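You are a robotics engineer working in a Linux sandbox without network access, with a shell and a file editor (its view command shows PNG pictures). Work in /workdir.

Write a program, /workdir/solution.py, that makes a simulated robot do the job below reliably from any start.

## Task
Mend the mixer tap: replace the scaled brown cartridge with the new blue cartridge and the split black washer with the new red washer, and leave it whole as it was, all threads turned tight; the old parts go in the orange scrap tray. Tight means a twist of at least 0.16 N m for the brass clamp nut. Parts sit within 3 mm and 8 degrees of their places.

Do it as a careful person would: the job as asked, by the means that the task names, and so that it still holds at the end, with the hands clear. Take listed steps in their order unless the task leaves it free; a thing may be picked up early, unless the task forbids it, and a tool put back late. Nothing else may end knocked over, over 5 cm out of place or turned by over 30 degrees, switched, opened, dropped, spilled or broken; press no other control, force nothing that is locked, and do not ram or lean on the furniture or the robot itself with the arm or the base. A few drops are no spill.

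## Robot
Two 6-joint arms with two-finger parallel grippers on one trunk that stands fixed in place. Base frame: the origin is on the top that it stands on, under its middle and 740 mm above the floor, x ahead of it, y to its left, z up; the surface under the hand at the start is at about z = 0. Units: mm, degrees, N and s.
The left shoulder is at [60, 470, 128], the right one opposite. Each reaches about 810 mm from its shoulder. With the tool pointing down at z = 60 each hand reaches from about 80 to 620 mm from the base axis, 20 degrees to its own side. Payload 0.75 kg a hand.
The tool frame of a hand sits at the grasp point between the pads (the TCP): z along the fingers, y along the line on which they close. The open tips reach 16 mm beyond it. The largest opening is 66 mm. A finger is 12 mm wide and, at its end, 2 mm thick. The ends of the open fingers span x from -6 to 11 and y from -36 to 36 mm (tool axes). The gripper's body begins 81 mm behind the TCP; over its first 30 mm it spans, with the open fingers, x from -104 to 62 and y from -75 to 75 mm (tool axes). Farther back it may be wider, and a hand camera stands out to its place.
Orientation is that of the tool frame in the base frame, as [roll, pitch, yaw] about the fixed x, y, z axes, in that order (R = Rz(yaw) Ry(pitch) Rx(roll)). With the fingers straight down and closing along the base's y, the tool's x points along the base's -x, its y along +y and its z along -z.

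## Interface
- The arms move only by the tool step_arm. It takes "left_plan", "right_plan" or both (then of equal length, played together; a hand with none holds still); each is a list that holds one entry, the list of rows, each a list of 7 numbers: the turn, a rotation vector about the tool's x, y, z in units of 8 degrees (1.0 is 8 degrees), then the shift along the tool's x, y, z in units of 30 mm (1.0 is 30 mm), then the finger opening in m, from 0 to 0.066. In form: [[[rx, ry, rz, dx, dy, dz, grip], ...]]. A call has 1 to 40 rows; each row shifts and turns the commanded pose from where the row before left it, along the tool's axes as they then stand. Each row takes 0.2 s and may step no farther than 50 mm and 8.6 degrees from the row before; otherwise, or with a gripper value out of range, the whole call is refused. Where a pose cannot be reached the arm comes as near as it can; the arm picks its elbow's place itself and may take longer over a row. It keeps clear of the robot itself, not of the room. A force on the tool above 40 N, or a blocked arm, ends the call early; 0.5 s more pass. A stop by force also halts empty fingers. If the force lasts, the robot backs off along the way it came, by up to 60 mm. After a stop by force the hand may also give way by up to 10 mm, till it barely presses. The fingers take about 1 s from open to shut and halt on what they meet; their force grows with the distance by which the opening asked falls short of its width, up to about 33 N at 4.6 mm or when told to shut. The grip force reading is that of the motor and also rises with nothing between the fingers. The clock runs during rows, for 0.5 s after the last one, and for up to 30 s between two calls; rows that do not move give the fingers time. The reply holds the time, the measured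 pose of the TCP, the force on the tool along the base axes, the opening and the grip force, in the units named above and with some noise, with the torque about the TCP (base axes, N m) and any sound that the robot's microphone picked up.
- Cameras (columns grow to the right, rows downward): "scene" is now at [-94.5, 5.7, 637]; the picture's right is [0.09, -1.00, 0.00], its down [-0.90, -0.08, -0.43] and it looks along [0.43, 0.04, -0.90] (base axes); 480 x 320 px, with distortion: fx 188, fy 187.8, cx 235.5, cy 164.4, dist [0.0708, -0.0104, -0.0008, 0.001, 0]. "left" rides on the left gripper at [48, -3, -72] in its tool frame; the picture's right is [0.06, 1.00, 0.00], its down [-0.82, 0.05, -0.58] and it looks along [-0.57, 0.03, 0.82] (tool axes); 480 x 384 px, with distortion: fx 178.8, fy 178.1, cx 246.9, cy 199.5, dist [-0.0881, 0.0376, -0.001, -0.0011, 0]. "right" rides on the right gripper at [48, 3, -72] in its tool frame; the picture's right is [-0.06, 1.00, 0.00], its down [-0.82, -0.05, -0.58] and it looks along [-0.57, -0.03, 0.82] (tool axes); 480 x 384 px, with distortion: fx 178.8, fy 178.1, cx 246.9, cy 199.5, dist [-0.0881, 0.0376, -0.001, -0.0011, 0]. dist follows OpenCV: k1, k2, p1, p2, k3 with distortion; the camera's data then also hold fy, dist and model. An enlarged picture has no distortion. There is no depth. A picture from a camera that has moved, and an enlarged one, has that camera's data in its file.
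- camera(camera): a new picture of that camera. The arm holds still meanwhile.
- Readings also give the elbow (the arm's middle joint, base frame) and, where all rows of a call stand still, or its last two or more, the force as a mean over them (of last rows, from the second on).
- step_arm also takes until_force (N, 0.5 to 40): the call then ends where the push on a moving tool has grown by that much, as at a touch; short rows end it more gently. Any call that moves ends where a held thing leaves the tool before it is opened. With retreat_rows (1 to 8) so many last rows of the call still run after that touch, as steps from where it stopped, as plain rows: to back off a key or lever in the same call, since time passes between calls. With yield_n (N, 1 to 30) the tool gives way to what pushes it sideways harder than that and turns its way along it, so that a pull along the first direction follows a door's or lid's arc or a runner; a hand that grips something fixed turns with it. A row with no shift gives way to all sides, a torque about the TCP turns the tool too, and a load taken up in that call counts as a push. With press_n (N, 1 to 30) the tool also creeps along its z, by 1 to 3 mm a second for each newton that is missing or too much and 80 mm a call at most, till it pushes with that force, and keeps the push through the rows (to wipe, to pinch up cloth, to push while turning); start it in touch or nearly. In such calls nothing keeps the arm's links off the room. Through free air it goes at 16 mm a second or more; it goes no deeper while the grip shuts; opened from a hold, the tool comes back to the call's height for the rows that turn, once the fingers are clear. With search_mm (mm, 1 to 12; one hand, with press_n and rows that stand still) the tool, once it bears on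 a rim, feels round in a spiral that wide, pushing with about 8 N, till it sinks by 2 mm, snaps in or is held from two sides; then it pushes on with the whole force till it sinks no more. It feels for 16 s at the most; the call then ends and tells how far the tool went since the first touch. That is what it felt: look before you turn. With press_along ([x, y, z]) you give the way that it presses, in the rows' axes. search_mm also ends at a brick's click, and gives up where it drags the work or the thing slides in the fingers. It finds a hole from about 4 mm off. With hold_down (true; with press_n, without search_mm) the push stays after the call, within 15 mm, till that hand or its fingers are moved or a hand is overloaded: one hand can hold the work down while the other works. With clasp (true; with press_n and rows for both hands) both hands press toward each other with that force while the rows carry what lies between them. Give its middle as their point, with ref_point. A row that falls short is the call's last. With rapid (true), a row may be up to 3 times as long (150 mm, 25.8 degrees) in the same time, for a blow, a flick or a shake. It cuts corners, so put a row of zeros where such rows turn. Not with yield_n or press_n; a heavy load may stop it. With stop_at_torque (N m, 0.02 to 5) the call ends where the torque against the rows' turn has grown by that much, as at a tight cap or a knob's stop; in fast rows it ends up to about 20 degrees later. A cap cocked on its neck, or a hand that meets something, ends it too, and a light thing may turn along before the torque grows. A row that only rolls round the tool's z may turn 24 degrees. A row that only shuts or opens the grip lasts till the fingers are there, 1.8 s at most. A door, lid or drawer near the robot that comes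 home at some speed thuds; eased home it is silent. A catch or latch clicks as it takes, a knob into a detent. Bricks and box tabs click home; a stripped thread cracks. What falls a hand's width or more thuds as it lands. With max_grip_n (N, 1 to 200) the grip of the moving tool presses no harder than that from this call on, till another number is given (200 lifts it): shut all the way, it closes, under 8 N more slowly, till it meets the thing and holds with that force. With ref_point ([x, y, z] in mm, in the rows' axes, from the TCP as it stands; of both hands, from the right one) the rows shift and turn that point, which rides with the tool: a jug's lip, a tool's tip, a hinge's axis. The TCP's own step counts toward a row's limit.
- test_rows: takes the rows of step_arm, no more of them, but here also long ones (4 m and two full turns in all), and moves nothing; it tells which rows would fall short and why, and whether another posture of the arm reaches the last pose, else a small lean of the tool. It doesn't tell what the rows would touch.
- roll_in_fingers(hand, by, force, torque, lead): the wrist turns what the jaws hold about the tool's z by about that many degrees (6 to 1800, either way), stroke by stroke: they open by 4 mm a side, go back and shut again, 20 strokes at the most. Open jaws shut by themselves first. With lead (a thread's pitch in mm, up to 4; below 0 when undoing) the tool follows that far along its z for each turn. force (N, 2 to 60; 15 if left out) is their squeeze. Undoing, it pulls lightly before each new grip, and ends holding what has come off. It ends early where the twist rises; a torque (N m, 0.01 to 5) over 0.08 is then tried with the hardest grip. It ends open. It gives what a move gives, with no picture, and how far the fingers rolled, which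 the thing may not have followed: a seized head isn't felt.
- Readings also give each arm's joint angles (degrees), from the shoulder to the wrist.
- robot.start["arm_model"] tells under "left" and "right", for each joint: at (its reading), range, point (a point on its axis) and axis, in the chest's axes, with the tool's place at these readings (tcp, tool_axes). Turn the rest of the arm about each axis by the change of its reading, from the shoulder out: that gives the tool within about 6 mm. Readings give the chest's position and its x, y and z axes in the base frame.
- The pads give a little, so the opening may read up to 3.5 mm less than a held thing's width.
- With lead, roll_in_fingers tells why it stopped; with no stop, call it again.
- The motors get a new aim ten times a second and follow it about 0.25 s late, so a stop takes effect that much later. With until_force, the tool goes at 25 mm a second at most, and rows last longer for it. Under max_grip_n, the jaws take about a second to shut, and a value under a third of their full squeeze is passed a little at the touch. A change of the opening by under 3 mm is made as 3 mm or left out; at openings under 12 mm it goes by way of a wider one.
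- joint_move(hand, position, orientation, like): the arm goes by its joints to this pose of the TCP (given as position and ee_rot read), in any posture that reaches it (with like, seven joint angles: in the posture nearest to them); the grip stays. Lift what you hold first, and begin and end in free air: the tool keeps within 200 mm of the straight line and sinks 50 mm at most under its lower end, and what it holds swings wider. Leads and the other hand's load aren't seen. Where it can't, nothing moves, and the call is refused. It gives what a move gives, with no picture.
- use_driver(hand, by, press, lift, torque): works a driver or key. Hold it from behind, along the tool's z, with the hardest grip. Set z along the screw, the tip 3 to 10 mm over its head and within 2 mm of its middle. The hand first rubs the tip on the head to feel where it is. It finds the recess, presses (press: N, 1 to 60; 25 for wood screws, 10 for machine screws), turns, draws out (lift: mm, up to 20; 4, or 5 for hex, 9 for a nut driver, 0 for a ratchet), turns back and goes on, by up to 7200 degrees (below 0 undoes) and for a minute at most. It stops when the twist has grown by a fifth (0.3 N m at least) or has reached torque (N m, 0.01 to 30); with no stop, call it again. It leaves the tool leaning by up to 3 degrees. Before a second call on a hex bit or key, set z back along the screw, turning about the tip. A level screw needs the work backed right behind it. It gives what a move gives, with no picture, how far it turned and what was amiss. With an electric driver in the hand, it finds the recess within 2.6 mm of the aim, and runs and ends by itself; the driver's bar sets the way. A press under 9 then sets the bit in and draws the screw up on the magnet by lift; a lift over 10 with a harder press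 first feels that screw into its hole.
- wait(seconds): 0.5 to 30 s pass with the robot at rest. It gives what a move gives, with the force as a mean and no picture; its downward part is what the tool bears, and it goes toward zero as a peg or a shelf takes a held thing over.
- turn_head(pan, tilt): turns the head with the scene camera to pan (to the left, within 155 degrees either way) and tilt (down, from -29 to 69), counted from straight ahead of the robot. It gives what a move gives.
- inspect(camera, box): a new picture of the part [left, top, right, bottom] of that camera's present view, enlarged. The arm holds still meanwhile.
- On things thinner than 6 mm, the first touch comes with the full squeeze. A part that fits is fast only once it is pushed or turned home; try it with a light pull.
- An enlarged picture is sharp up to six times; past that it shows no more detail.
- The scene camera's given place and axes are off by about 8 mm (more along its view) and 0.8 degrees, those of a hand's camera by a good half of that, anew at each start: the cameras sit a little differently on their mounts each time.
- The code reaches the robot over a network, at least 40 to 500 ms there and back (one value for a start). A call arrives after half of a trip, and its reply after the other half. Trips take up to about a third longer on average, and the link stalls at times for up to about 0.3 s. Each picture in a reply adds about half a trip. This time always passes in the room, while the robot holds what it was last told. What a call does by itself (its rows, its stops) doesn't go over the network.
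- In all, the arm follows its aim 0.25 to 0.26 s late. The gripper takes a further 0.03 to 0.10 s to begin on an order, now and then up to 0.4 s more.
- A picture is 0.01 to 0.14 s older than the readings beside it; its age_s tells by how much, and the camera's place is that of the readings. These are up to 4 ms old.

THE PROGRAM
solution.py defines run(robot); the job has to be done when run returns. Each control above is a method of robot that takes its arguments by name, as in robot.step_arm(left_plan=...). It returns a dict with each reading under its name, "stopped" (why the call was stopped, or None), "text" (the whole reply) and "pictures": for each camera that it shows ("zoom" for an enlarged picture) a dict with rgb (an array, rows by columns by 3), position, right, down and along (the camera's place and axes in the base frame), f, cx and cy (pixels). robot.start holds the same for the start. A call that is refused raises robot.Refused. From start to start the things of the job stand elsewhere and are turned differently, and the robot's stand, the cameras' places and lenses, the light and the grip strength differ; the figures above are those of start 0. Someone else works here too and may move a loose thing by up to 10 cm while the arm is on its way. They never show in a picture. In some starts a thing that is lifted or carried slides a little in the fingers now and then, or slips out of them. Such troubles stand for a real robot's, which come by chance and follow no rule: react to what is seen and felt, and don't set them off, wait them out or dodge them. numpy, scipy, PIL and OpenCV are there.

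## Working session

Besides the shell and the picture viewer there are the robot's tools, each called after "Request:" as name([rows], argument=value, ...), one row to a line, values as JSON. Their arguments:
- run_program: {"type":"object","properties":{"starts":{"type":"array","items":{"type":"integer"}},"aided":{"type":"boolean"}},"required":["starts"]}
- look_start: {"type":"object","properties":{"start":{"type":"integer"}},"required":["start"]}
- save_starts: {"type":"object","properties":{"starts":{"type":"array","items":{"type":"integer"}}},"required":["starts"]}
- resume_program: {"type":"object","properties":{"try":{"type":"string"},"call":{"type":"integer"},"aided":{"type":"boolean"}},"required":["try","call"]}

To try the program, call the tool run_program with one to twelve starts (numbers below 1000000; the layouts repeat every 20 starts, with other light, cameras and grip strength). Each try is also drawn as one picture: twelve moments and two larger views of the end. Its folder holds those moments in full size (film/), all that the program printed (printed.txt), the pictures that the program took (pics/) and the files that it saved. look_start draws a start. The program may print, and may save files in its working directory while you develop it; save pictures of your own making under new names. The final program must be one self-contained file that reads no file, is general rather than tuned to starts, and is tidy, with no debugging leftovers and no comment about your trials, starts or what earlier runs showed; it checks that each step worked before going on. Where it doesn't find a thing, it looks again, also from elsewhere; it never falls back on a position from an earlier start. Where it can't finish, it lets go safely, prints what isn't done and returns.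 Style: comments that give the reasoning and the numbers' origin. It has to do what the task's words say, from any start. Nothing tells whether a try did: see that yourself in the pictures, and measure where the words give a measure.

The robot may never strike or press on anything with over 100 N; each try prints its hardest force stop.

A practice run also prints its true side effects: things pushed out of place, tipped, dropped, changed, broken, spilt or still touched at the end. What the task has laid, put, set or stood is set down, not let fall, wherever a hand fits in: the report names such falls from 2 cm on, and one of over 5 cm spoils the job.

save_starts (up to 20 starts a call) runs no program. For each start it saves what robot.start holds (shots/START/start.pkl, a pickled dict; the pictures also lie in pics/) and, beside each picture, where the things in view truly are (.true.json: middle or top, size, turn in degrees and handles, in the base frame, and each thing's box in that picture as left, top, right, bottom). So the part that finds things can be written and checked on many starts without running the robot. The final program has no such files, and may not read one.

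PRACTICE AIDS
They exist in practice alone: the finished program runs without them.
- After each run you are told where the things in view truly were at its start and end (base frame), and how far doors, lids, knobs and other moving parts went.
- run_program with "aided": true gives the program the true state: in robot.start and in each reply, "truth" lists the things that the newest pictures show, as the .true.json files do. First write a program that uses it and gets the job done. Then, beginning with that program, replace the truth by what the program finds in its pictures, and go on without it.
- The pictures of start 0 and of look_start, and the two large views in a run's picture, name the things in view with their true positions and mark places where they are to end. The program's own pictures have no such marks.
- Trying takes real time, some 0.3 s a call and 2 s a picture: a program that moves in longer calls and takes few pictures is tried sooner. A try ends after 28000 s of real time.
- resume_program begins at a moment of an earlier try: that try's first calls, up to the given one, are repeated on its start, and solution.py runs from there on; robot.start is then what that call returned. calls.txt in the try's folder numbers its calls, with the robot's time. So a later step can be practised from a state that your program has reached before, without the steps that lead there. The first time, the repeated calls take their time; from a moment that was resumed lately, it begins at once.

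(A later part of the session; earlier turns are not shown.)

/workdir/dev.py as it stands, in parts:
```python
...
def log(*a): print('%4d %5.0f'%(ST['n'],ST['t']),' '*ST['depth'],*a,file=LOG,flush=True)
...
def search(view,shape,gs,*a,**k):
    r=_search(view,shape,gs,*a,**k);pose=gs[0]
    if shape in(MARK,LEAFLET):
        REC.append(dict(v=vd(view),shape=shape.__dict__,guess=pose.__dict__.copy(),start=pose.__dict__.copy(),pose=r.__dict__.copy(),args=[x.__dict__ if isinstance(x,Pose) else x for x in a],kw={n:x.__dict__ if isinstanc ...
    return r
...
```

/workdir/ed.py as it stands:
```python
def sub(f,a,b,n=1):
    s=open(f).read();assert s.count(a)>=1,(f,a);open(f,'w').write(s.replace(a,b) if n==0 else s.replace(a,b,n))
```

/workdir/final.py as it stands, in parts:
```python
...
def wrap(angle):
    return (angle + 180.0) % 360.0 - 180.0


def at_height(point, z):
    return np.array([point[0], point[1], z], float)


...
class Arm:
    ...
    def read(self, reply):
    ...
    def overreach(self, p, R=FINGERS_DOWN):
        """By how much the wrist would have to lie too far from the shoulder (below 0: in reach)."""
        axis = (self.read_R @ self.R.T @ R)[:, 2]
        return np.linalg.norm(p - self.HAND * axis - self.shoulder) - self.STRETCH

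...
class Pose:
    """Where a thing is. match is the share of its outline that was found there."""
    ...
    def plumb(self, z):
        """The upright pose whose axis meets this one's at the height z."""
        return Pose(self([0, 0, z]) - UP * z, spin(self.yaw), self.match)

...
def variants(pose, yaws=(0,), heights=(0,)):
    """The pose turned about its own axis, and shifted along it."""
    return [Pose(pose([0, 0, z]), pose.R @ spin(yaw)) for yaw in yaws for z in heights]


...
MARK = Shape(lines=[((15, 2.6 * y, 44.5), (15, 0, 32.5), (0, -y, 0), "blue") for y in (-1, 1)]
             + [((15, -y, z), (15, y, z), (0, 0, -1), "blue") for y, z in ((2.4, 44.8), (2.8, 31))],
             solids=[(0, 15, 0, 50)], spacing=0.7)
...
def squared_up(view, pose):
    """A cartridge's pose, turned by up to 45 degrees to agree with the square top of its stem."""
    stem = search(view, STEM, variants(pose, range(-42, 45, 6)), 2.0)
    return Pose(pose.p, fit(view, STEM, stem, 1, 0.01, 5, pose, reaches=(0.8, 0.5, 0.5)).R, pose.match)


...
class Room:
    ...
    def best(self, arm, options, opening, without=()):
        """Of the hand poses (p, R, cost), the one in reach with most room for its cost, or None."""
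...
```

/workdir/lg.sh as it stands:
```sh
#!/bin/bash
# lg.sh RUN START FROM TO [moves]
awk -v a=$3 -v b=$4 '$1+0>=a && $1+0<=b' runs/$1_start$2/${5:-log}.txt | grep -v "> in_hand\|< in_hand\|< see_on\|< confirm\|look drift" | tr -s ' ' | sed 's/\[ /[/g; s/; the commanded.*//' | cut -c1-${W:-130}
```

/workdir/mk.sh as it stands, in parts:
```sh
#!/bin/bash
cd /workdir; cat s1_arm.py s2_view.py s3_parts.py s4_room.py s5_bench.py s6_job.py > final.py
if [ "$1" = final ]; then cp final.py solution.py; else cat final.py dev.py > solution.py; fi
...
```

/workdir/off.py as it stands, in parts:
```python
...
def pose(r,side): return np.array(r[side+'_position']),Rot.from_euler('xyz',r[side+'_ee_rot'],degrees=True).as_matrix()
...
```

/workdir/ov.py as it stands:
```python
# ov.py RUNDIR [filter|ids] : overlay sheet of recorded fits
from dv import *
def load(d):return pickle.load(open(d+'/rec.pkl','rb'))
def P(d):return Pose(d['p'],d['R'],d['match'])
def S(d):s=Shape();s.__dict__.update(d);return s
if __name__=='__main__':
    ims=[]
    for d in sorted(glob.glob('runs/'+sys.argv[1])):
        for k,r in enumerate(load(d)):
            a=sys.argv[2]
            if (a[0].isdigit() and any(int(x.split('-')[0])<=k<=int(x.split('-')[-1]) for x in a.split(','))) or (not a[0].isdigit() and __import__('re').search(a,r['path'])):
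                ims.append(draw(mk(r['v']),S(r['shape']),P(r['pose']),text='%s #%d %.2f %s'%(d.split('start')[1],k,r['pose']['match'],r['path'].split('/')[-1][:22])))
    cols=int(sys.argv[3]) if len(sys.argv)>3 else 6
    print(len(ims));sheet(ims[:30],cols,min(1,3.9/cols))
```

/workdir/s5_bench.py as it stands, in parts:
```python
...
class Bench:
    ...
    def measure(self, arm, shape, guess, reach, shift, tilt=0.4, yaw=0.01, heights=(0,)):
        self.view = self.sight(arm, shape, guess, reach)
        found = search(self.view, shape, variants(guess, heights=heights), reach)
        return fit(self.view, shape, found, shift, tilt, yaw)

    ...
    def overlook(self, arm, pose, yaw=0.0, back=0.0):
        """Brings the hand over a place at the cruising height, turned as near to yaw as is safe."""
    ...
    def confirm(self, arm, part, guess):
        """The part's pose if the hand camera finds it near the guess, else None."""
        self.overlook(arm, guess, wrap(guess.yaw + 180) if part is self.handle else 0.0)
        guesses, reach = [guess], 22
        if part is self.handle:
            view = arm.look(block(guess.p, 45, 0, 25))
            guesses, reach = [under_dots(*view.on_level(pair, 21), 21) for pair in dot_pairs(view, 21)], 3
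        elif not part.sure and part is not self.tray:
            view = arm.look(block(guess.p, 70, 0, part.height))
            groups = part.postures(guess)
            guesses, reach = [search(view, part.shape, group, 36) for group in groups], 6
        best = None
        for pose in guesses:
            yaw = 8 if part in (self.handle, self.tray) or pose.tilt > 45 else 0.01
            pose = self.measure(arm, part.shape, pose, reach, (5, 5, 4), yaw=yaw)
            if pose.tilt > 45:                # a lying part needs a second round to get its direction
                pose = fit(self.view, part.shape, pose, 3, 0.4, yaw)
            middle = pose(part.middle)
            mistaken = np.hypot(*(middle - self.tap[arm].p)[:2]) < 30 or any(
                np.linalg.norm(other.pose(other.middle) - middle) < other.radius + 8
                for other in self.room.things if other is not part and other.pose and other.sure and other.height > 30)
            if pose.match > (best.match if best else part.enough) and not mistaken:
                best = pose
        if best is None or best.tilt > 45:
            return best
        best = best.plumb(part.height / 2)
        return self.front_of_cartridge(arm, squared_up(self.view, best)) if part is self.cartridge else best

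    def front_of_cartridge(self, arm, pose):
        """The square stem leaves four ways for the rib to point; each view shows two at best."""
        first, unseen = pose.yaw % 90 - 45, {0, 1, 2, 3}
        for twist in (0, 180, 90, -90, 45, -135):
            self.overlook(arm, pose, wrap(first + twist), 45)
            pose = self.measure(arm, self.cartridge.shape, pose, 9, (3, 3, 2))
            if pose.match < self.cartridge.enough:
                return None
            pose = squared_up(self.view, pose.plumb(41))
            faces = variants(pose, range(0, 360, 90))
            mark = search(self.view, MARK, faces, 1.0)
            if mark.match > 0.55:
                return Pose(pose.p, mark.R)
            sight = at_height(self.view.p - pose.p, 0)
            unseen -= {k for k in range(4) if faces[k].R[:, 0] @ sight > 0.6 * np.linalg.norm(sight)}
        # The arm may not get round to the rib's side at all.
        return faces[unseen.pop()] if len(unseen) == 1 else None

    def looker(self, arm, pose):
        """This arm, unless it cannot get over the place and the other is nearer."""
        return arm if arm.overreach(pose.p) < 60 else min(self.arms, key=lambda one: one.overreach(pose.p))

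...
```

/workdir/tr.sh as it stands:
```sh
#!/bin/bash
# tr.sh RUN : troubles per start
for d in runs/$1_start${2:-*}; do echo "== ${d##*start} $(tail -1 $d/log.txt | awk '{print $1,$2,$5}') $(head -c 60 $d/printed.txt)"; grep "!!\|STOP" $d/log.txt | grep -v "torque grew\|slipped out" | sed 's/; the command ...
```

View /tmp/m.png

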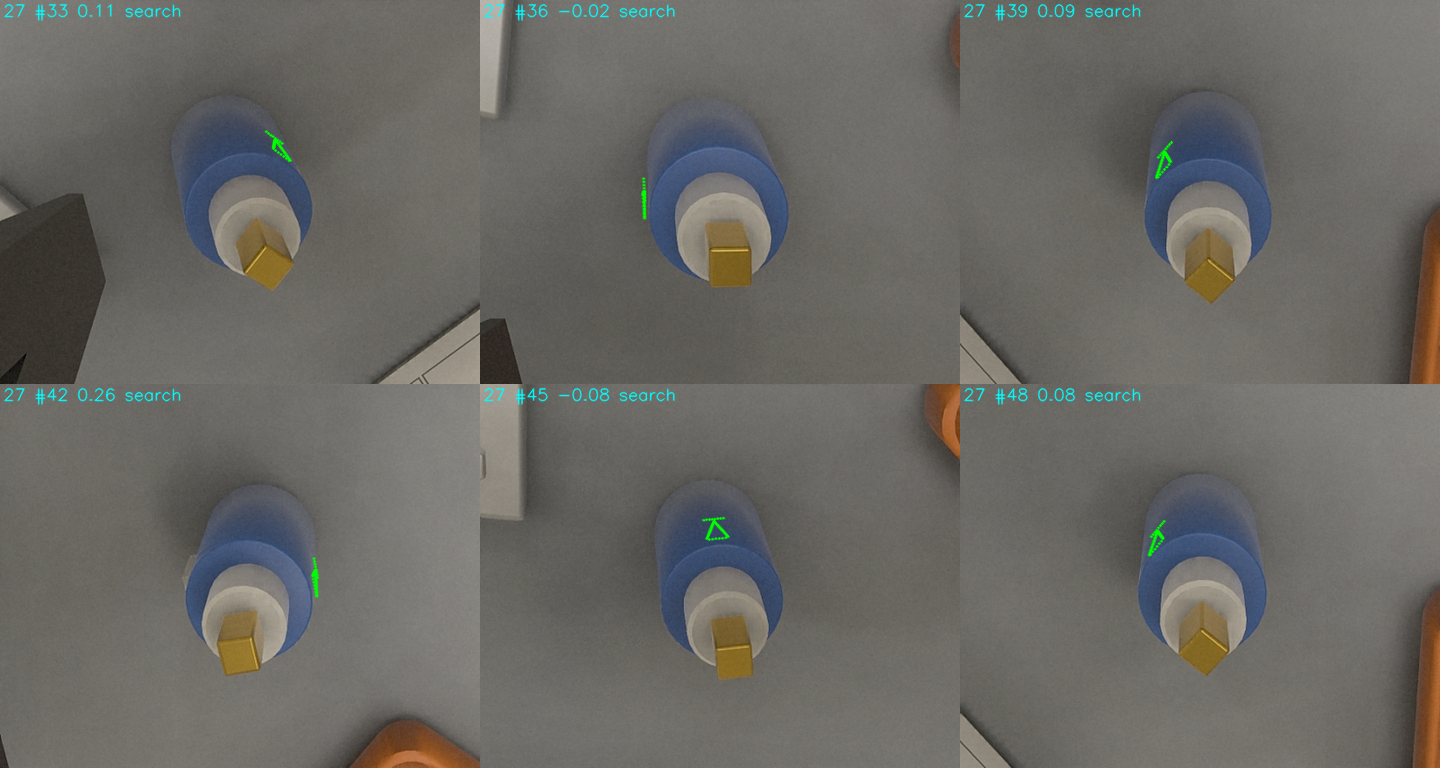

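```bash
cd /workdir && python3 - <<'E'
from ed import sub
s=open('s5_bench.py').read()
a=s.index("    def front_of_cartridge(");b=s.index("    def looker(")
s=s[:a]+'''    def front_of_cartridge(self, pose):
        """The square stem leaves four ways for the rib to point; each view shows two at best."""
        first, unseen = pose.yaw % 90 - 45, {0, 1, 2, 3}
        nearer, farther = sorted(self.arms, key=lambda arm: arm.overreach(pose.p))
        for arm in [nearer] + [farther] * int(farther.overreach(pose.p) < 60):
            for twist in (0, 180, 90, -90):
                self.overlook(arm, pose, wrap(first + twist), 45)
                seen = self.measure(arm, self.cartridge.shape, pose, 14, (3, 3, 2))
                if seen.match < self.cartridge.enough:
                    return None
                faces = variants(squared_up(self.view, seen.plumb(41)), range(0, 360, 90))
                mark = search(self.view, MARK, faces, 1.0)
                if mark.match > 0.55:
                    return Pose(pose.p, mark.R)
                sight = at_height(self.view.p - seen.p, 0)
                unseen -= {k for k in range(4) if faces[k].R[:, 0] @ sight > 0.6 * np.linalg.norm(sight)}
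        # The arms may not get round to the rib's side at all.
        return Pose(pose.p, faces[unseen.pop()].R) if len(unseen) == 1 else None

'''+s[b:]
s=s.replace("self.front_of_cartridge(arm, squared_up","self.front_of_cartridge(squared_up")
open('s5_bench.py','w').write(s)
E
./tr.sh 040 '{24,32,35,38}' 2>/dev/null; for s in 24 32 35 38; do ./tr.sh 040 $s; done
```

```text
== {24,32,35,38}  
== 24 282 414 383 Stopped, because the nut is not in sight. Not done: take off
138 !! INJECT nut [334.3 57.9 205.3] park:nut/stand_by:/put:
169 !! in_hand Unclear it is not clear how the nut lies in the fingers
193 !! INJECT nut [354.7 137.4 199.5] park:nut/stand_by:/put:
237 !! locate the nut is not in sight
279 !! locate the nut is not in sight
== 32 225 360 325 Stopped, because it is not clear how the nut lies in the fin
130 !! INJECT nut [241.7 -8.9 203.7] park:nut/stand_by:/put:
156 !! in_hand Unclear it is not clear how the nut lies in the fingers
177 !! in_hand Unclear it is not clear how the nut lies in the fingers
198 !! in_hand Unclear it is not clear how the nut lies in the fingers
221 !! in_hand Unclear it is not clear how the nut lies in the fingers
== 35 431 640 591 Stopped, because the old washer is not in sight. Not done: s
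76 !! INJECT shroud [325.6 -45.5 172.8] park:shroud/take_off:shroud/pull:
97 !! INJECT shroud [275.8 -181.8 207.2] park:shroud/stand_by:/put:
198 !! INJECT nut [293.4 -136.4 203.8] park:nut/stand_by:/put:
237 !! see_seated the old washer is not seen on the tap
284 !! locate the old washer is not in sight
331 !! locate the old washer is not in sight
382 !! locate the old washer is not in sight
428 !! locate the old washer is not in sight
== 38 438 508 538 Stopped, because the old cartridge is not in sight. Not done
138 !! INJECT nut [334.8 1.6 209.0] park:nut/stand_by:/put:
160 !! in_hand Unclear it is not clear how the nut lies in the fingers
251 !! INJECT old cartridge [212.4 193.2 201.6] scrap:old cartridge/put:
299 !! locate the old cartridge is not in sight
343 !! locate the old cartridge is not in sight
389 !! locate the old cartridge is not in sight
435 !! locate the old cartridge is not in sight
```

```bash
cd /workdir && ./lg.sh 040 32 125 180 | grep -v "push\|lined" | head -50; echo; ./lg.sh 040 35 190 240 | grep -v "push\|lined"| head -50
```

```text
 125 223 shut r 43.8 at [241.6 -5.7 119.5] yaw -0
 126 223 T brass clamp nut [230.0, 0.0, 112.0] y 170.0 t 0 [93.0, 132.0]
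 126 223 fit#13 s0.00 P[237.1 -5.4 92.4] y-180 t0.2 m0.74 d [-0.9 0.2 -0.6] rot [-0.1 0.1 -0.0]
 127 226 > pull r 156
 128 228 < take_off True
 128 228 > stand_by r (r)
 128 228 > put r P[360.0 -340.0 0.0] y-180 t0.0 m0.00
 129 228 T brass clamp nut [231.0, -2.0, 176.0] y 170.0 t 1 [157.0, 196.0]
 129 228 fit#14 s0.74 P[237.4 -7.7 156.9] y-180 t0.6 m0.85 d [-0.7 -0.2 0.8] rot [-0.1 0.3 -0.0]
 130 231 !! INJECT nut [241.7 -8.9 203.7] park:nut/stand_by:/put:
 131 234 !! put Trouble the nut slipped out of the fingers
 131 234 !! stand_by Trouble the nut slipped out of the fingers
 131 234 !! park Trouble the nut slipped out of the fingers
 131 234 > free_hands
 133 237 > park nut
 133 237 > take_off r nut
 133 237 > seek_on_tap r nut
 136 240 T brass clamp nut [230.0, -3.0, 115.0] y 174.0 t 9 [91.0, 139.0]
 136 240 T scaled brown cartridge [229.0, -1.0, 107.0] y -90.0 t 1 [66.0, 149.0]
 136 240 T split black washer [230.0, -2.0, 120.0] y -90.0 t 1 [116.0, 125.0]
 136 240 fit#15 s0.84 P[235.9 -6.4 95.1] y179 t8.4 m0.79 d [-2.1 -1.0 0.5] rot [-2.0 2.7 -1.1]
 140 245 fit#16 s0.73 P[235.9 -6.4 95.3] y179 t8.8 m0.89 d [-0.1 0.0 0.2] rot [0.2 0.7 -0.1]
 140 245 < seek_on_tap P[235.9 -6.4 95.3] y179 t8.8 m0.89
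 140 245 > unscrew r P[235.9 -6.4 95.3] y179 t8.8 m0.00
 155 265 shut r 42.8 at [238.8 -6.1 120.1] yaw -0
 156 265 T brass clamp nut [230.0, 0.0, 114.0] y 180.0 t 2 [93.0, 134.0]
 156 265 fit#17 s0.00 P[234.9 -1.3 94.1] y179 t8.8 m0.39 d [-1.0 3.3 -1.2] rot [-0.1 -0.0 -0.1]
 156 265 !! in_hand Unclear it is not clear how the nut lies in the fingers
 156 265 !! unscrew Unclear it is not clear how the nut lies in the fingers
 156 265 !! take_off Unclear it is not clear how the nut lies in the fingers
 156 265 !! park Unclear it is not clear how the nut lies in the fingers
 156 265 > free_hands
 159 271 > park nut
 159 271 > take_off r nut
 159 271 > seek_on_tap r nut
 162 274 T brass clamp nut [230.0, 0.0, 112.0] y 180.0 t 0 [93.0, 132.0]
 162 274 T split black washer [230.0, -1.0, 120.0] y -90.0 t 1 [116.0, 124.0]
 162 274 fit#18 s0.92 P[243.1 -10.2 94.8] y177 t13.5 m0.71 d [2.0 -1.4 0.3] rot [-1.1 -3.4 -3.3]
 166 279 fit#19 s0.62 P[246.4 -11.4 96.6] y174 t16.7 m0.58 d [3.2 -1.3 1.7] rot [-0.9 -3.1 -2.4]
 166 279 < seek_on_tap P[246.4 -11.4 96.6] y174 t16.7 m0.58
 166 279 > unscrew r P[246.4 -11.4 96.6] y174 t16.7 m0.00
 176 292 shut r 42.8 at [246.4 -6.7 124.2] yaw -1
 177 292 T brass clamp nut [230.0, 0.0, 113.0] y 180.0 t 0 [93.0, 132.0]
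 177 292 fit#20 s0.00 P[247.3 -12.1 90.9] y174 t16.7 m0.32 d [0.9 -3.7 -5.7] rot [0.0 -0.0 -0.0]
 177 292 !! in_hand Unclear it is not clear how the nut lies in the fingers
 177 292 !! unscrew Unclear it is not clear how the nut lies in the fingers
 177 292 !! take_off Unclear it is not clear how the nut lies in the fingers
 177 292 !! park Unclear it is not clear how the nut lies in the fingers
 177 292 > free_hands
 180 299 > park nut

 192 301 shut r 44.0 at [329.5 -44.2 120.7] yaw 0
 193 301 T brass clamp nut [330.0, -50.0, 113.0] y 167.0 t 0 [93.0, 132.0]
 193 301 fit#45 s0.00 P[324.6 -44.0 95.0] y-180 t0.3 m0.71 d [-0.4 0.2 -0.2] rot [-0.2 0.0 0.0]
 194 304 > pull r 156
 195 307 < take_off True
 195 307 > stand_by r (r)
 195 307 > put r P[260.0 -210.0 0.0] y-180 t0.0 m0.00
 196 307 T brass clamp nut [331.0, -47.0, 175.0] y 167.0 t 1 [155.0, 195.0]
 196 307 fit#46 s0.71 P[325.2 -41.5 157.3] y-180 t0.2 m0.84 d [0.2 -0.4 -0.0] rot [-0.3 -0.2 0.1]
 198 310 !! INJECT nut [293.4 -136.4 203.8] park:nut/stand_by:/put:
 199 314 !! put Trouble the nut slipped out of the fingers
 199 314 !! stand_by Trouble the nut slipped out of the fingers
 199 314 !! park Trouble the nut slipped out of the fingers
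 199 314 > free_hands
 201 317 > park nut
 201 317 > take_off r nut
 201 317 < take_off False
 201 317 > locate r nut
 202 319 > confirm r nut P[292.9 -137.0 0.0] y0 t0.0 m0.00
 203 319 T brass clamp nut [334.0, -55.0, 128.0] y -161.0 t 26 [98.0, 159.0]
 204 319 fit#47 s0.11 P[276.7 -111.3 -0.7] y0 t0.0 m0.04 d [1.8 1.2 -0.7] rot [-0.0 0.0 0.0]
 205 319 fit#48 s0.21 P[267.7 -99.6 21.7] y-1 t89.9 m0.13 d [-2.5 1.8 -0.3] rot [-0.0 -0.1 -0.5]
 205 319 fit#49 s0.13 P[267.3 -98.5 22.1] y-0 t89.9 m0.11 d [-0.4 1.0 0.4] rot [0.0 -0.0 0.4]
 206 319 fit#50 s0.10 P[303.2 -102.6 39.2] y100 t180.0 m0.03 d [-4.4 1.6 0.2] rot [-0.0 -0.0 -0.1]
 206 319 fit#51 s0.03 P[303.2 -102.6 39.3] y101 t180.0 m0.03 d [-0.0 0.0 0.1] rot [-0.0 -0.0 -0.1]
 210 329 T split black washer [330.0, -51.0, 120.0] y -103.0 t 0 [116.0, 124.0]
 220 336 > confirm r nut P[372.4 -50.2 0.0] y-180 t0.0 m-2042.37
 223 344 fit#52 s0.21 P[346.1 -49.0 0.9] y-180 t0.0 m0.18 d [-1.8 1.2 0.9] rot [0.0 -0.0 -0.0]
 224 344 fit#53 s0.25 P[350.3 -27.6 22.9] y-111 t90.0 m0.23 d [0.4 -2.2 0.9] rot [-0.0 0.0 -1.0]
 224 344 fit#54 s0.23 P[350.3 -27.6 23.0] y-111 t89.9 m0.22 d [0.0 -0.0 0.1] rot [-0.0 0.0 -0.0]
 225 344 fit#55 s0.20 P[356.4 -36.2 38.6] y149 t180.0 m0.06 d [-6.1 2.6 -0.4] rot [-0.0 -0.0 0.3]
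 225 344 fit#56 s0.06 P[356.4 -35.5 38.6] y170 t180.0 m0.05 d [-0.0 0.6 0.1] rot [0.0 0.0 0.4]
 225 344 > confirm l nut P[267.8 188.9 0.0] y0 t0.0 m0.00
 230 354 fit#57 s0.16 P[232.0 189.7 -0.7] y-0 t0.0 m0.12 d [-6.3 4.1 -0.7] rot [-0.0 -0.0 -0.0]
 231 354 fit#58 s0.17 P[236.3 166.5 22.7] y74 t90.0 m0.23 d [-2.2 3.3 0.7] rot [0.0 0.0 -6.0]
 231 354 fit#59 s0.23 P[233.0 168.2 24.1] y68 t90.0 m0.42 d [-3.3 1.7 1.4] rot [-0.0 0.0 -6.2]
 232 354 fit#60 s0.24 P[238.9 185.1 38.0] y-57 t180.0 m0.18 d [0.6 -0.5 -1.0] rot [0.0 -0.0 0.1]
 232 354 fit#61 s0.18 P[238.9 185.1 37.5] y-63 t180.0 m0.16 d [0.0 -0.0 -0.5] rot [0.0 -0.0 -0.0]
 232 354 < locate l
 232 354 > scrap old washer
 232 354 > take_off r old washer
 232 354 > see_seated r old washer
 232 354 > see_on_tap r 66 148
 237 365 fit#62 s0.11 P[326.0 -47.6 68.1] y-180 t0.0 m0.09 d [1.7 -3.7 -0.1] rot [0.0 -0.0 0.1]
 237 365 !! see_seated Trouble the old washer is not seen on the tap
 237 365 !! take_off Trouble the old washer is not seen on the tap
 237 365 !! scrap Trouble the old washer is not seen on the tap
 237 365 > free_hands
 239 369 > scrap old washer
 239 369 > take_off r old washer
```

```bash
cd /workdir && python3 - <<'E'
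import glob,re,os
n=0;tot=0
for d in sorted(glob.glob('runs/0[1-4]*_start*')):
    if not os.path.exists(d+'/log.txt'):continue
    L=open(d+'/log.txt').read().split('\n')
    sh=sum(1 for l in L if ' shut ' in l)
    if len(L)>150:tot+=1
    for i,l in enumerate(L):
        if 'left the tool' in l and not any('INJECT' in x for x in L[max(0,i-2):i+1]):
            j=max([k for k in range(i) if ' shut ' in L[k]] or [0])
            ctx=[x for x in L[j:i] if ' > ' in x and 'in_hand' not in x]
            part=next((re.search(r'the (.*) slipped',x).group(1) for x in L[i:i+4] if 'slipped' in x),'?')
            t=[x for x in L[i:i+30] if ' T ' in x]
            print(d[5:],part,'| call',l.split()[0],'dt',int(l.split()[1])-int(L[j].split()[1]),'|',re.sub(' +',' ',L[j])[9:60],'|',(ctx[-1].split('>')[1][:28] if ctx else ''),'|',re.search(r'row \d+ of \d+',l).group(0) if re.search(r'row \d+ of \d+',l) else '')
print(tot)
E
```

```text
030_start4 new washer | call 411 dt 69 | shut l 29.8 at [325.4 52.5 155.3] yaw 1 |  put l P[ 60.0 160.0   0.0]  | 
031_start13 old cartridge | call 236 dt 4 | shut r 28.9 at [282.0 -49.7 119.9] yaw 0 |  | 
037_start13 handle | call 555 dt 4 | shut r 42.8 at [ 74.5 -199.1 19.0] yaw -1 |  slide_on handle P[281.4 -48 | 
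037_start9 old washer | call 161 dt 9 | shut r 30.6 at [333.3 -51.5 138.6] yaw -0 |  put r P[150.0 -50.0   0.0]  | 
040_start33 old washer | call 168 dt 12 | shut r 30.8 at [284.3 -48.8 136.7] yaw 0 |  put r P[160.0  80.0   0.0]  | 
71
```

```bash
cd /workdir && python3 ov.py 040_start32 15-20 3
```

```text
6
```

View /tmp/m.png

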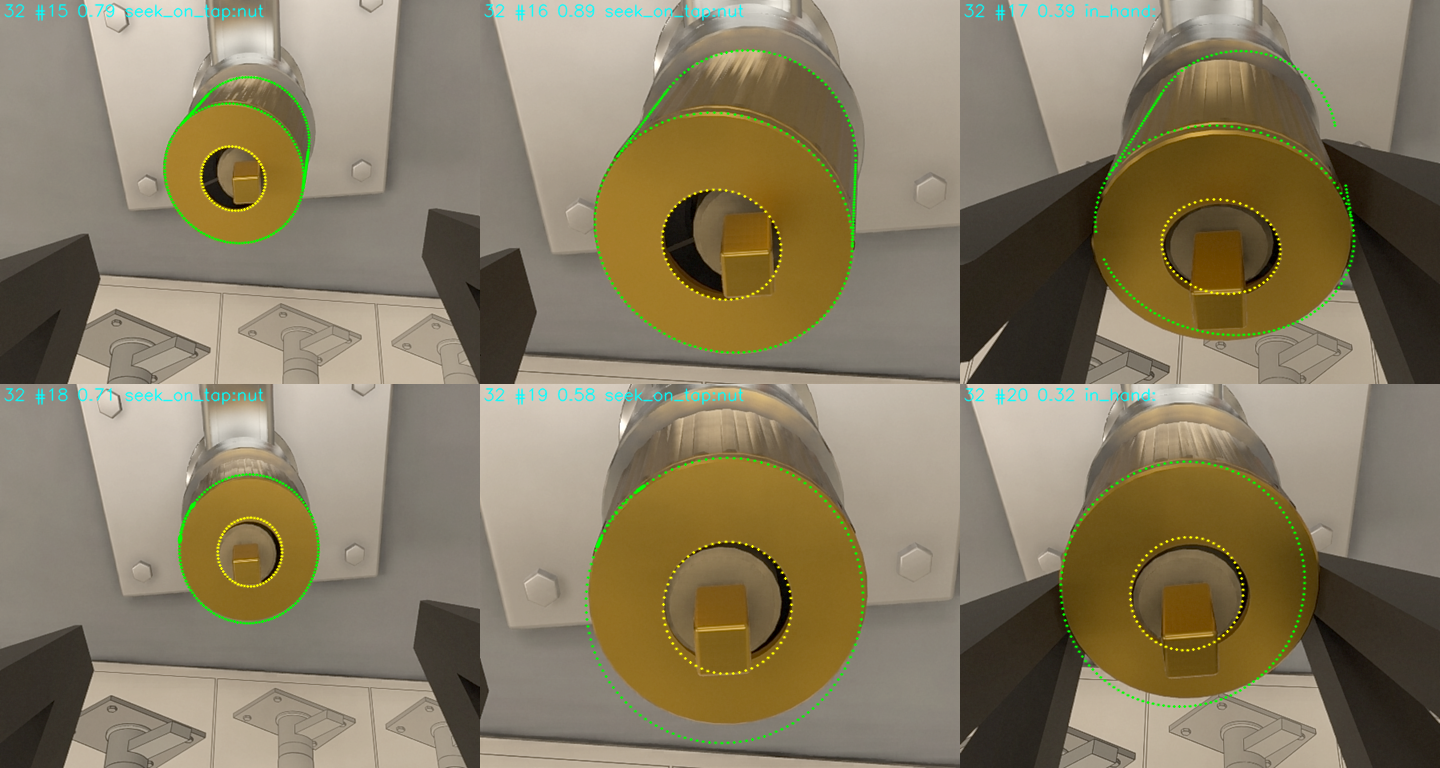

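```bash
cd /workdir && cat > /tmp/tf.py <<'E'
import pickle,glob,sys,re,numpy as np,collections
N={'handle':'handle','shroud':'shroud','nut':'nut','old washer':'black washer','old cartridge':'brown cartridge','new washer':'red washer','new cartridge':'blue cartridge'}
H={'handle':21,'shroud':44.5,'nut':39,'old washer':8,'new washer':8,'old cartridge':82,'new cartridge':82}
D=collections.defaultdict(list)
for g in sys.argv[1:]:
  for d in sorted(glob.glob('runs/%s_start*'%g)):
    for k,r in enumerate(pickle.load(open(d+'/rec.pkl','rb'))):
        m=re.search(r'confirm:([a-z ]+)$',r['path'])
        if not m or m.group(1) not in N or m.group(1)=='handle':continue
        p=m.group(1)
        if len(r['shape']['walls'])==1 and 'cartridge' in p:continue
        t=[v for n,v in r['truth'].items() if N[p] in n]
        P,R=r['pose']['p'],r['pose']['R'];c=P+R[:,2]*H[p]/2;tilt=np.degrees(np.arccos(np.clip(R[2,2],-1,1)))
        ok=bool(t) and np.linalg.norm(c-t[0]['centre'])<14 and abs(tilt-t[0]['tilt'])<25
        D[p,int(round(tilt/90)),ok].append((round(r['pose']['match'],2),d[5:].replace('_start','/'),k))
for k in sorted(D):
    v=sorted(D[k],reverse=not k[2]);print(k,len(v),' '.join('%.2f(%s#%d)'%x for x in v[:4]))
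E
python3 /tmp/tf.py 036 037 038 039 040; for s in 21 33 34 37; do ./tr.sh 040 $s; done
```

```text
== 21 553 676 641 Stopped, because the fingers did not close on the new cartri
305 !! INJECT new cartridge [163.1 -124.1 207.0] fit_cartridge:new cartridge/slide_on:new cartridge
372 !! pick the fingers did not close on the new cartridge
431 !! pick the fingers did not close on the new cartridge
490 !! pick the fingers did not close on the new cartridge
550 !! pick the fingers did not close on the new cartridge
== 33 445 634 648 Stopped, because the fingers did not close on the old cartri
168 STOP the held thing left the tool
224 !! INJECT old cartridge [285.3 -48.1 143.3] scrap:old cartridge/take_off:old cartridge/pull:
284 !! INJECT old cartridge [325.6 210.8 133.7] scrap:old cartridge/put:
334 !! locate the old cartridge is not in sight
386 !! pick the old cartridge has gone from under the hand
442 !! pick the fingers did not close on the old cartridge
== 34 430 523 582 Stopped, because the old cartridge has gone from under the h
76 !! INJECT shroud [134.0 31.9 54.8] park:shroud/stand_by:/put:
80 STOP the force on the tool passed its limit at 45 N
80 !! put the right arm was stopped on its way
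82 !! in_hand Unclear it is not clear how the shroud lies in the fingers
85 !! in_hand Unclear it is not clear how the shroud lies in the fingers
89 STOP the force on the tool passed its limit at 47 N
89 !! put the right arm was stopped on its way
91 !! in_hand Unclear it is not clear how the shroud lies in the fingers
94 !! in_hand Unclear it is not clear how the shroud lies in the fingers
98 STOP the force on the tool passed its limit at 40 N
98 !! put the right arm was stopped on its way
100 !! in_hand Unclear it is not clear how the shroud lies in the fingers
103 !! in_hand Unclear it is not clear how the shroud lies in the fingers
107 STOP the force on the tool passed its limit at 40 N
107 !! put the right arm was stopped on its way
109 !! in_hand Unclear it is not clear how the shroud lies in the fingers
112 !! in_hand Unclear it is not clear how the shroud lies in the fingers
114 !! INJECT shroud [129.6 30.7 40.0] free_hands:/stand_by:/put:
281 !! INJECT old cartridge [169.6 139.5 205.2] scrap:old cartridge/locate:tray/confirm:tray
345 !! pick there is no room to take the old cartridge
405 !! pick the old cartridge has gone from under the hand
416 !! pick the old cartridge has gone from under the hand
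427 !! pick the old cartridge has gone from under the hand
== 37 521 600 639 Stopped, because there is no room to take the new cartridge.
140 !! INJECT nut [135.8 -137.2 209.7] park:nut/stand_by:/put:
180 !! locate the nut is not in sight
262 !! INJECT old cartridge [324.4 167.7 92.1] scrap:old cartridge/put:
324 !! INJECT new cartridge [150.2 -66.9 205.6] fit_cartridge:new cartridge/slide_on:new cartridge
384 !! locate the new cartridge is not in sight
434 !! pick there is no room to take the new cartridge
483 !! pick there is no room to take the new cartridge
518 !! pick there is no room to take the new cartridgeTraceback (most recent call last):
  File "/tmp/tf.py", line 7, in <module>
    for k,r in enumerate(pickle.load(open(d+'/rec.pkl','rb'))):
                                     ~~~~^^^^^^^^^^^^^^^^^^^
FileNotFoundError: [Errno 2] No such file or directory: 'runs/038_start4/rec.pkl'
```

```bash
cd /workdir && sed -i "s#  for d in sorted(glob.glob('runs/%s_start\*'%g)):#  for d in [x[:-8] for x in sorted(glob.glob('runs/%s_start*/rec.pkl'%g))]:#" /tmp/tf.py && python3 /tmp/tf.py 036 037 039 040; ./lg.sh 040 21 335 374 | grep -v "push\|lined" | tail -22; ./lg.sh 040 34 70 92 | head -30
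```

```text
('new cartridge', 0, np.False_) 73 0.90(037/1#40) 0.79(040/37#95) 0.74(036/12#29) 0.65(040/27#115)
('new cartridge', 0, np.True_) 72 0.70(037/13#40) 0.71(040/27#512) 0.72(036/13#39) 0.73(036/18#29)
('new cartridge', 1, np.False_) 106 0.58(040/28#58) 0.58(040/28#57) 0.56(039/28#80) 0.56(039/28#79)
('new cartridge', 1, np.True_) 82 0.33(040/37#146) 0.37(040/37#143) 0.37(040/37#144) 0.38(040/37#87)
('new washer', 0, np.False_) 2 0.06(037/4#61) 0.00(039/26#52)
('new washer', 0, np.True_) 53 1.00(036/0#43) 1.00(036/10#40) 1.00(036/11#53) 1.00(036/12#40)
('nut', 0, np.False_) 36 0.71(039/21#82) 0.70(039/21#77) 0.33(040/37#40) 0.29(040/37#20)
('nut', 0, np.True_) 38 0.72(036/3#61) 0.75(036/18#58) 0.75(039/30#64) 0.80(036/0#52)
('nut', 1, np.False_) 52 0.42(040/35#59) 0.37(040/24#69) 0.37(040/24#68) 0.31(039/21#94)
('nut', 1, np.True_) 20 0.28(039/25#80) 0.28(039/25#100) 0.29(039/25#85) 0.32(040/37#21)
('nut', 2, np.False_) 72 0.56(039/24#34) 0.56(039/24#33) 0.38(040/37#43) 0.36(040/37#44)
('old cartridge', 0, np.False_) 85 0.76(040/21#31) 0.76(039/21#36) 0.75(037/1#32) 0.48(040/34#102)
('old cartridge', 0, np.True_) 26 0.62(040/25#66) 0.69(036/13#31) 0.69(037/2#32) 0.70(039/22#41)
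('old cartridge', 1, np.False_) 136 0.39(040/38#95) 0.39(040/38#94) 0.37(040/38#115) 0.36(040/38#116)
('old cartridge', 1, np.True_) 22 0.32(040/25#42) 0.34(040/25#50) 0.36(040/34#60) 0.42(040/25#60)
('old washer', 0, np.False_) 44 0.99(039/31#25) 0.98(039/31#24) 0.98(039/29#28) 0.98(039/21#24)
('old washer', 0, np.True_) 24 0.95(039/29#20) 0.98(036/13#20) 0.98(036/2#20) 0.98(036/28#20)
('shroud', 0, np.False_) 63 0.42(039/22#83) 0.41(039/22#97) 0.40(040/27#664) 0.39(040/35#34)
('shroud', 0, np.True_) 40 0.56(039/24#93) 0.59(037/15#70) 0.61(039/29#81) 0.62(037/16#70)
('shroud', 1, np.False_) 130 0.72(040/27#686) 0.70(040/27#685) 0.68(039/24#121) 0.67(040/27#711)
('shroud', 1, np.True_) 2 0.59(039/22#98) 0.60(039/22#99)
('shroud', 2, np.False_) 126 0.58(040/28#150) 0.58(040/28#149) 0.57(039/24#25) 0.57(037/14#83)
('shroud', 2, np.True_) 6 0.72(039/22#21) 0.73(039/22#20) 0.75(039/22#91) 0.76(039/22#86)
 335 416 fit#60 s0.20 P[5.3 -195.5 0.1] y180 t0.1 m0.11 d [2.4 1.0 0.1] rot [0.1 0.0 -0.0]
 336 416 fit#61 s0.72 P[14.7 -182.7 18.0] y-100 t90.1 m0.58 d [0.0 0.4 3.0] rot [0.1 -0.1 0.3]
 336 416 fit#62 s0.58 P[14.6 -182.7 18.6] y-100 t90.2 m0.58 d [-0.1 0.0 0.6] rot [0.1 -0.1 0.0]
 336 416 < locate r
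 336 416 > pick r new cartridge
 349 435 fit#63 s0.67 P[6.1 -185.8 21.8] y-97 t90.4 m0.54 d [-8.4 -3.2 3.2] rot [0.2 -0.0 2.2]
 371 454 shut r 0.0 at [4.8 -231.5 88.2] yaw -100
 372 456 !! pick Trouble the fingers did not close on the new cartridge
 372 456 !! fetch Trouble the fingers did not close on the new cartridge
 372 456 !! fit_cartridge Trouble the fingers did not close on the new cartridge
 372 456 > free_hands
 374 460 > fit_cartridge new cartridge
 374 460 > park new cartridge
 374 460 > take_off r new cartridge
 374 460 < take_off False
 374 460 > locate r new cartridge
 70 81 fit#9 s0.80 P[227.1 -95.2 85.5] y180 t0.2 m0.74 d [0.5 0.0 -0.8] rot [-0.2 -0.0 -0.1]
 70 81 > pull r 156
 71 85 HEARD heard: pop
 71 85 push 0 to [228.9 -95.2 186.8] err [-0.9 -1.8 -1.2] F [0.5 -0.1 -7.9] op 49.9
 71 85 < take_off True
 71 85 > stand_by r (r)
 71 85 > put r P[130.0 30.0 0.0] y180 t0.0 m0.00
 72 85 T chrome shroud [229.0, -102.0, 180.0] y -90.0 t 0 [158.0, 202.0]
 72 85 fit#10 s0.74 P[226.3 -96.9 156.8] y180 t0.7 m0.80 d [0.2 0.3 -0.0] rot [-0.0 -0.3 -0.0]
 75 88 T chrome shroud [135.0, 24.0, 200.0] y -90.0 t 0 [177.0, 222.0]
 75 88 fit#11 s0.80 P[130.5 31.0 175.0] y180 t0.4 m0.84 d [0.1 0.4 0.2] rot [-0.0 -0.1 -0.0]
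 76 90 !! INJECT shroud [134.0 31.9 54.8] park:shroud/stand_by:/put:
 80 96 STOP stopped in row 1 (right hand): the force on the tool passed its limit at 45 N (the readings are from after the stop)
 80 96 !! put Trouble the right arm was stopped on its way
 80 96 !! stand_by Trouble the right arm was stopped on its way
 80 96 !! park Trouble the right arm was stopped on its way
 80 96 > free_hands
 80 96 > stand_by r (r)
 80 96 > put r P[130.0 30.0 0.0] y180 t0.0 m0.00
 81 96 T chrome shroud [140.0, 29.0, 23.0] y -86.0 t 1 [0.0, 46.0]
 81 96 fit#12 s0.84 P[132.2 33.1 24.6] y180 t0.5 m0.17 d [0.3 -1.4 -0.4] rot [-1.2 0.4 -0.0]
 82 96 T chrome shroud [139.0, 28.0, 23.0] y -86.0 t 1 [0.0, 46.0]
 82 96 fit#13 s0.00 P[133.6 34.8 20.2] y180 t10.6 m0.09 d [2.2 0.3 -4.6] rot [-2.0 -10.5 -0.4]
 82 96 !! in_hand Unclear it is not clear how the shroud lies in the fingers
 84 99 T chrome shroud [140.0, 22.0, 163.0] y -87.0 t 4 [139.0, 187.0]
 84 99 fit#14 s0.84 P[129.7 29.2 163.1] y180 t1.7 m0.22 d [-1.3 -0.2 -1.4] rot [0.5 1.5 -0.1]
 85 99 fit#15 s0.00 P[133.1 29.4 161.5] y180 t11.2 m0.12 d [2.3 -0.0 -3.8] rot [-1.2 -11.1 0.1]
 85 99 !! in_hand Unclear it is not clear how the shroud lies in the fingers
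 89 104 STOP stopped in row 1 (right hand): the force on the tool passed its limit at 47 N (the readings are from after the stop)
 89 104 !! put Trouble the right arm was stopped on its way
```

```bash
cd /workdir && ./lg.sh 040 34 392 416 | grep -v "push\|lined\|!! [fs]" | tail -22; echo; ./lg.sh 040 33 284 442 | grep "T scaled\|m0.[3-9]\|!! [pl]\|shut\|> pick" | grep -v "> conf" | tail -32
```

```text
 401 493 > pick l old cartridge
 405 497 fit#93 s0.36 P[107.3 221.3 -20.4] y0 t0.1 m0.20 d [6.1 -4.0 -0.5] rot [-0.0 -0.1 0.0]
 405 497 !! pick Trouble the old cartridge has gone from under the hand
 405 497 > free_hands
 407 501 > scrap old cartridge
 407 501 > take_off r old cartridge
 407 501 < take_off False
 407 501 > locate r old cartridge
 407 501 > confirm l old cartridge P[101.2 225.3 -19.9] y0 t0.0 m0.43
 410 502 fit#94 s0.41 P[101.7 225.0 -19.5] y0 t0.2 m0.47 d [3.8 -0.3 -19.5] rot [-0.1 -0.2 0.0]
 411 502 fit#95 s0.33 P[52.9 221.3 12.2] y5 t90.0 m0.22 d [-1.8 -0.8 -2.8] rot [-0.0 0.0 4.8]
 411 502 fit#96 s0.22 P[54.1 217.0 9.8] y10 t90.1 m0.21 d [1.2 -4.2 -2.4] rot [-0.0 0.0 4.9]
 411 502 < locate l
 411 502 > fetch l old cartridge
 411 502 > locate l old cartridge
 411 502 > confirm l old cartridge P[101.6 225.1 -19.5] y0 t0.0 m0.47
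 412 502 fit#97 s0.65 P[101.8 225.3 -20.2] y0 t0.1 m0.43 d [0.2 0.2 -0.7] rot [0.1 -0.1 -0.0]
 412 502 < locate l
 412 502 > pick l old cartridge
 416 507 fit#98 s0.34 P[108.9 226.2 -19.1] y0 t0.1 m0.27 d [7.2 1.0 1.1] rot [0.1 -0.1 -0.0]
 416 507 !! pick Trouble the old cartridge has gone from under the hand
 416 507 > free_hands

 285 436 !! put Trouble the old cartridge slipped out of the fingers
 290 444 T scaled brown cartridge [292.0, 246.0, 45.0] y -43.0 t 0 [4.0, 86.0]
 310 467 fit#45 s0.31 P[175.1 -226.4 -13.2] y180 t0.2 m0.32 d [-1.4 -5.5 -13.2] rot [-0.2 0.0 -0.0]
 333 496 fit#60 s0.42 P[322.8 265.5 -6.3] y0 t0.3 m0.35 d [2.5 0.9 -6.3] rot [0.0 -0.3 0.0]
 334 496 !! locate Trouble the old cartridge is not in sight
 367 536 fit#72 s0.35 P[240.7 -312.9 5.1] y180 t0.3 m0.32 d [-1.2 -1.0 5.1] rot [0.3 0.1 0.0]
 371 541 fit#75 s0.40 P[292.5 -47.5 -1.4] y180 t0.3 m0.30 d [2.7 -3.3 -1.4] rot [0.0 -0.3 0.0]
 380 552 fit#81 s0.43 P[322.7 265.6 -16.1] y-0 t0.1 m0.45 d [2.5 -0.7 -16.1] rot [-0.0 -0.1 -0.0]
 383 555 fit#84 s0.63 P[322.1 264.6 -17.1] y-0 t0.1 m0.47 d [-0.6 -0.9 -1.1] rot [-0.0 -0.1 -0.0]
 383 555 > pick l old cartridge
 386 558 !! pick Trouble the old cartridge has gone from under the hand
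 390 563 fit#86 s0.40 P[322.1 265.0 -9.3] y-0 t0.2 m0.33 d [3.4 -1.3 -9.3] rot [0.1 -0.2 0.0]
 408 585 fit#89 s0.30 P[180.0 -226.7 3.7] y180 t0.2 m0.33 d [2.0 -5.9 3.7] rot [0.1 -0.2 0.0]
 423 602 fit#100 s0.29 P[265.3 -43.9 16.5] y-10 t90.0 m0.30 d [0.0 -0.0 -0.1] rot [0.0 0.0 0.1]
 431 613 fit#104 s0.42 P[322.9 265.4 -16.3] y0 t0.2 m0.46 d [2.6 0.8 -16.3] rot [-0.0 -0.2 0.0]
 434 616 fit#107 s0.60 P[322.2 264.4 -17.3] y0 t0.2 m0.42 d [-0.7 -1.1 -1.0] rot [-0.1 -0.1 -0.0]
 434 616 > pick l old cartridge
 437 619 fit#108 s0.34 P[322.6 265.7 -26.5] y0 t0.1 m0.44 d [0.5 1.3 -9.2] rot [0.1 -0.1 0.0]
 441 626 shut l 18.8 at [325.6 265.7 24.8] yaw 0
 442 627 !! pick Trouble the fingers did not close on the old cartridge
```

```bash
cd /workdir && cat >> /tmp/tf.py <<'E'
E
sed -e 's/D\[p,int(round(tilt\/90)),ok\].append((round(r\[.pose.\]\[.match.\],2)/D[p,int(round(tilt\/90)),ok].append((round(P[2],2)/' -e 's/v=sorted(D\[k\],reverse=not k\[2\]);print.*/z=np.array([x[0] for x in D[k]]);k[2] and print(k,len(z),np.percentile(z,[0,5,50,95,100]).round(1))/' /tmp/tf.py > /tmp/tz.py; python3 /tmp/tz.py 036 037 039 040
```

```text
('new cartridge', 0, np.True_) 72 [-1.2  0.   1.1  3.9  5. ]
('new cartridge', 1, np.True_) 82 [11.6 12.2 15.6 25.9 26.8]
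('new washer', 0, np.True_) 53 [-3.1 -2.9  0.3  1.7  1.8]
('nut', 0, np.True_) 38 [-0.4  0.2  1.6  3.1  3.6]
('nut', 1, np.True_) 20 [16.  16.9 22.6 27.7 27.8]
('old cartridge', 0, np.True_) 26 [-1.1 -0.7  1.8  5.4  6.2]
('old cartridge', 1, np.True_) 22 [ 9.4  9.5 13.4 14.7 15.5]
('old washer', 0, np.True_) 24 [-2.3 -1.2  0.8  5.3  5.7]
('shroud', 0, np.True_) 40 [-2.5 -1.3  2.8  4.8  5.9]
('shroud', 1, np.True_) 2 [22.4 22.4 22.5 22.6 22.6]
('shroud', 2, np.True_) 6 [49.  49.  49.2 49.5 49.5]
```

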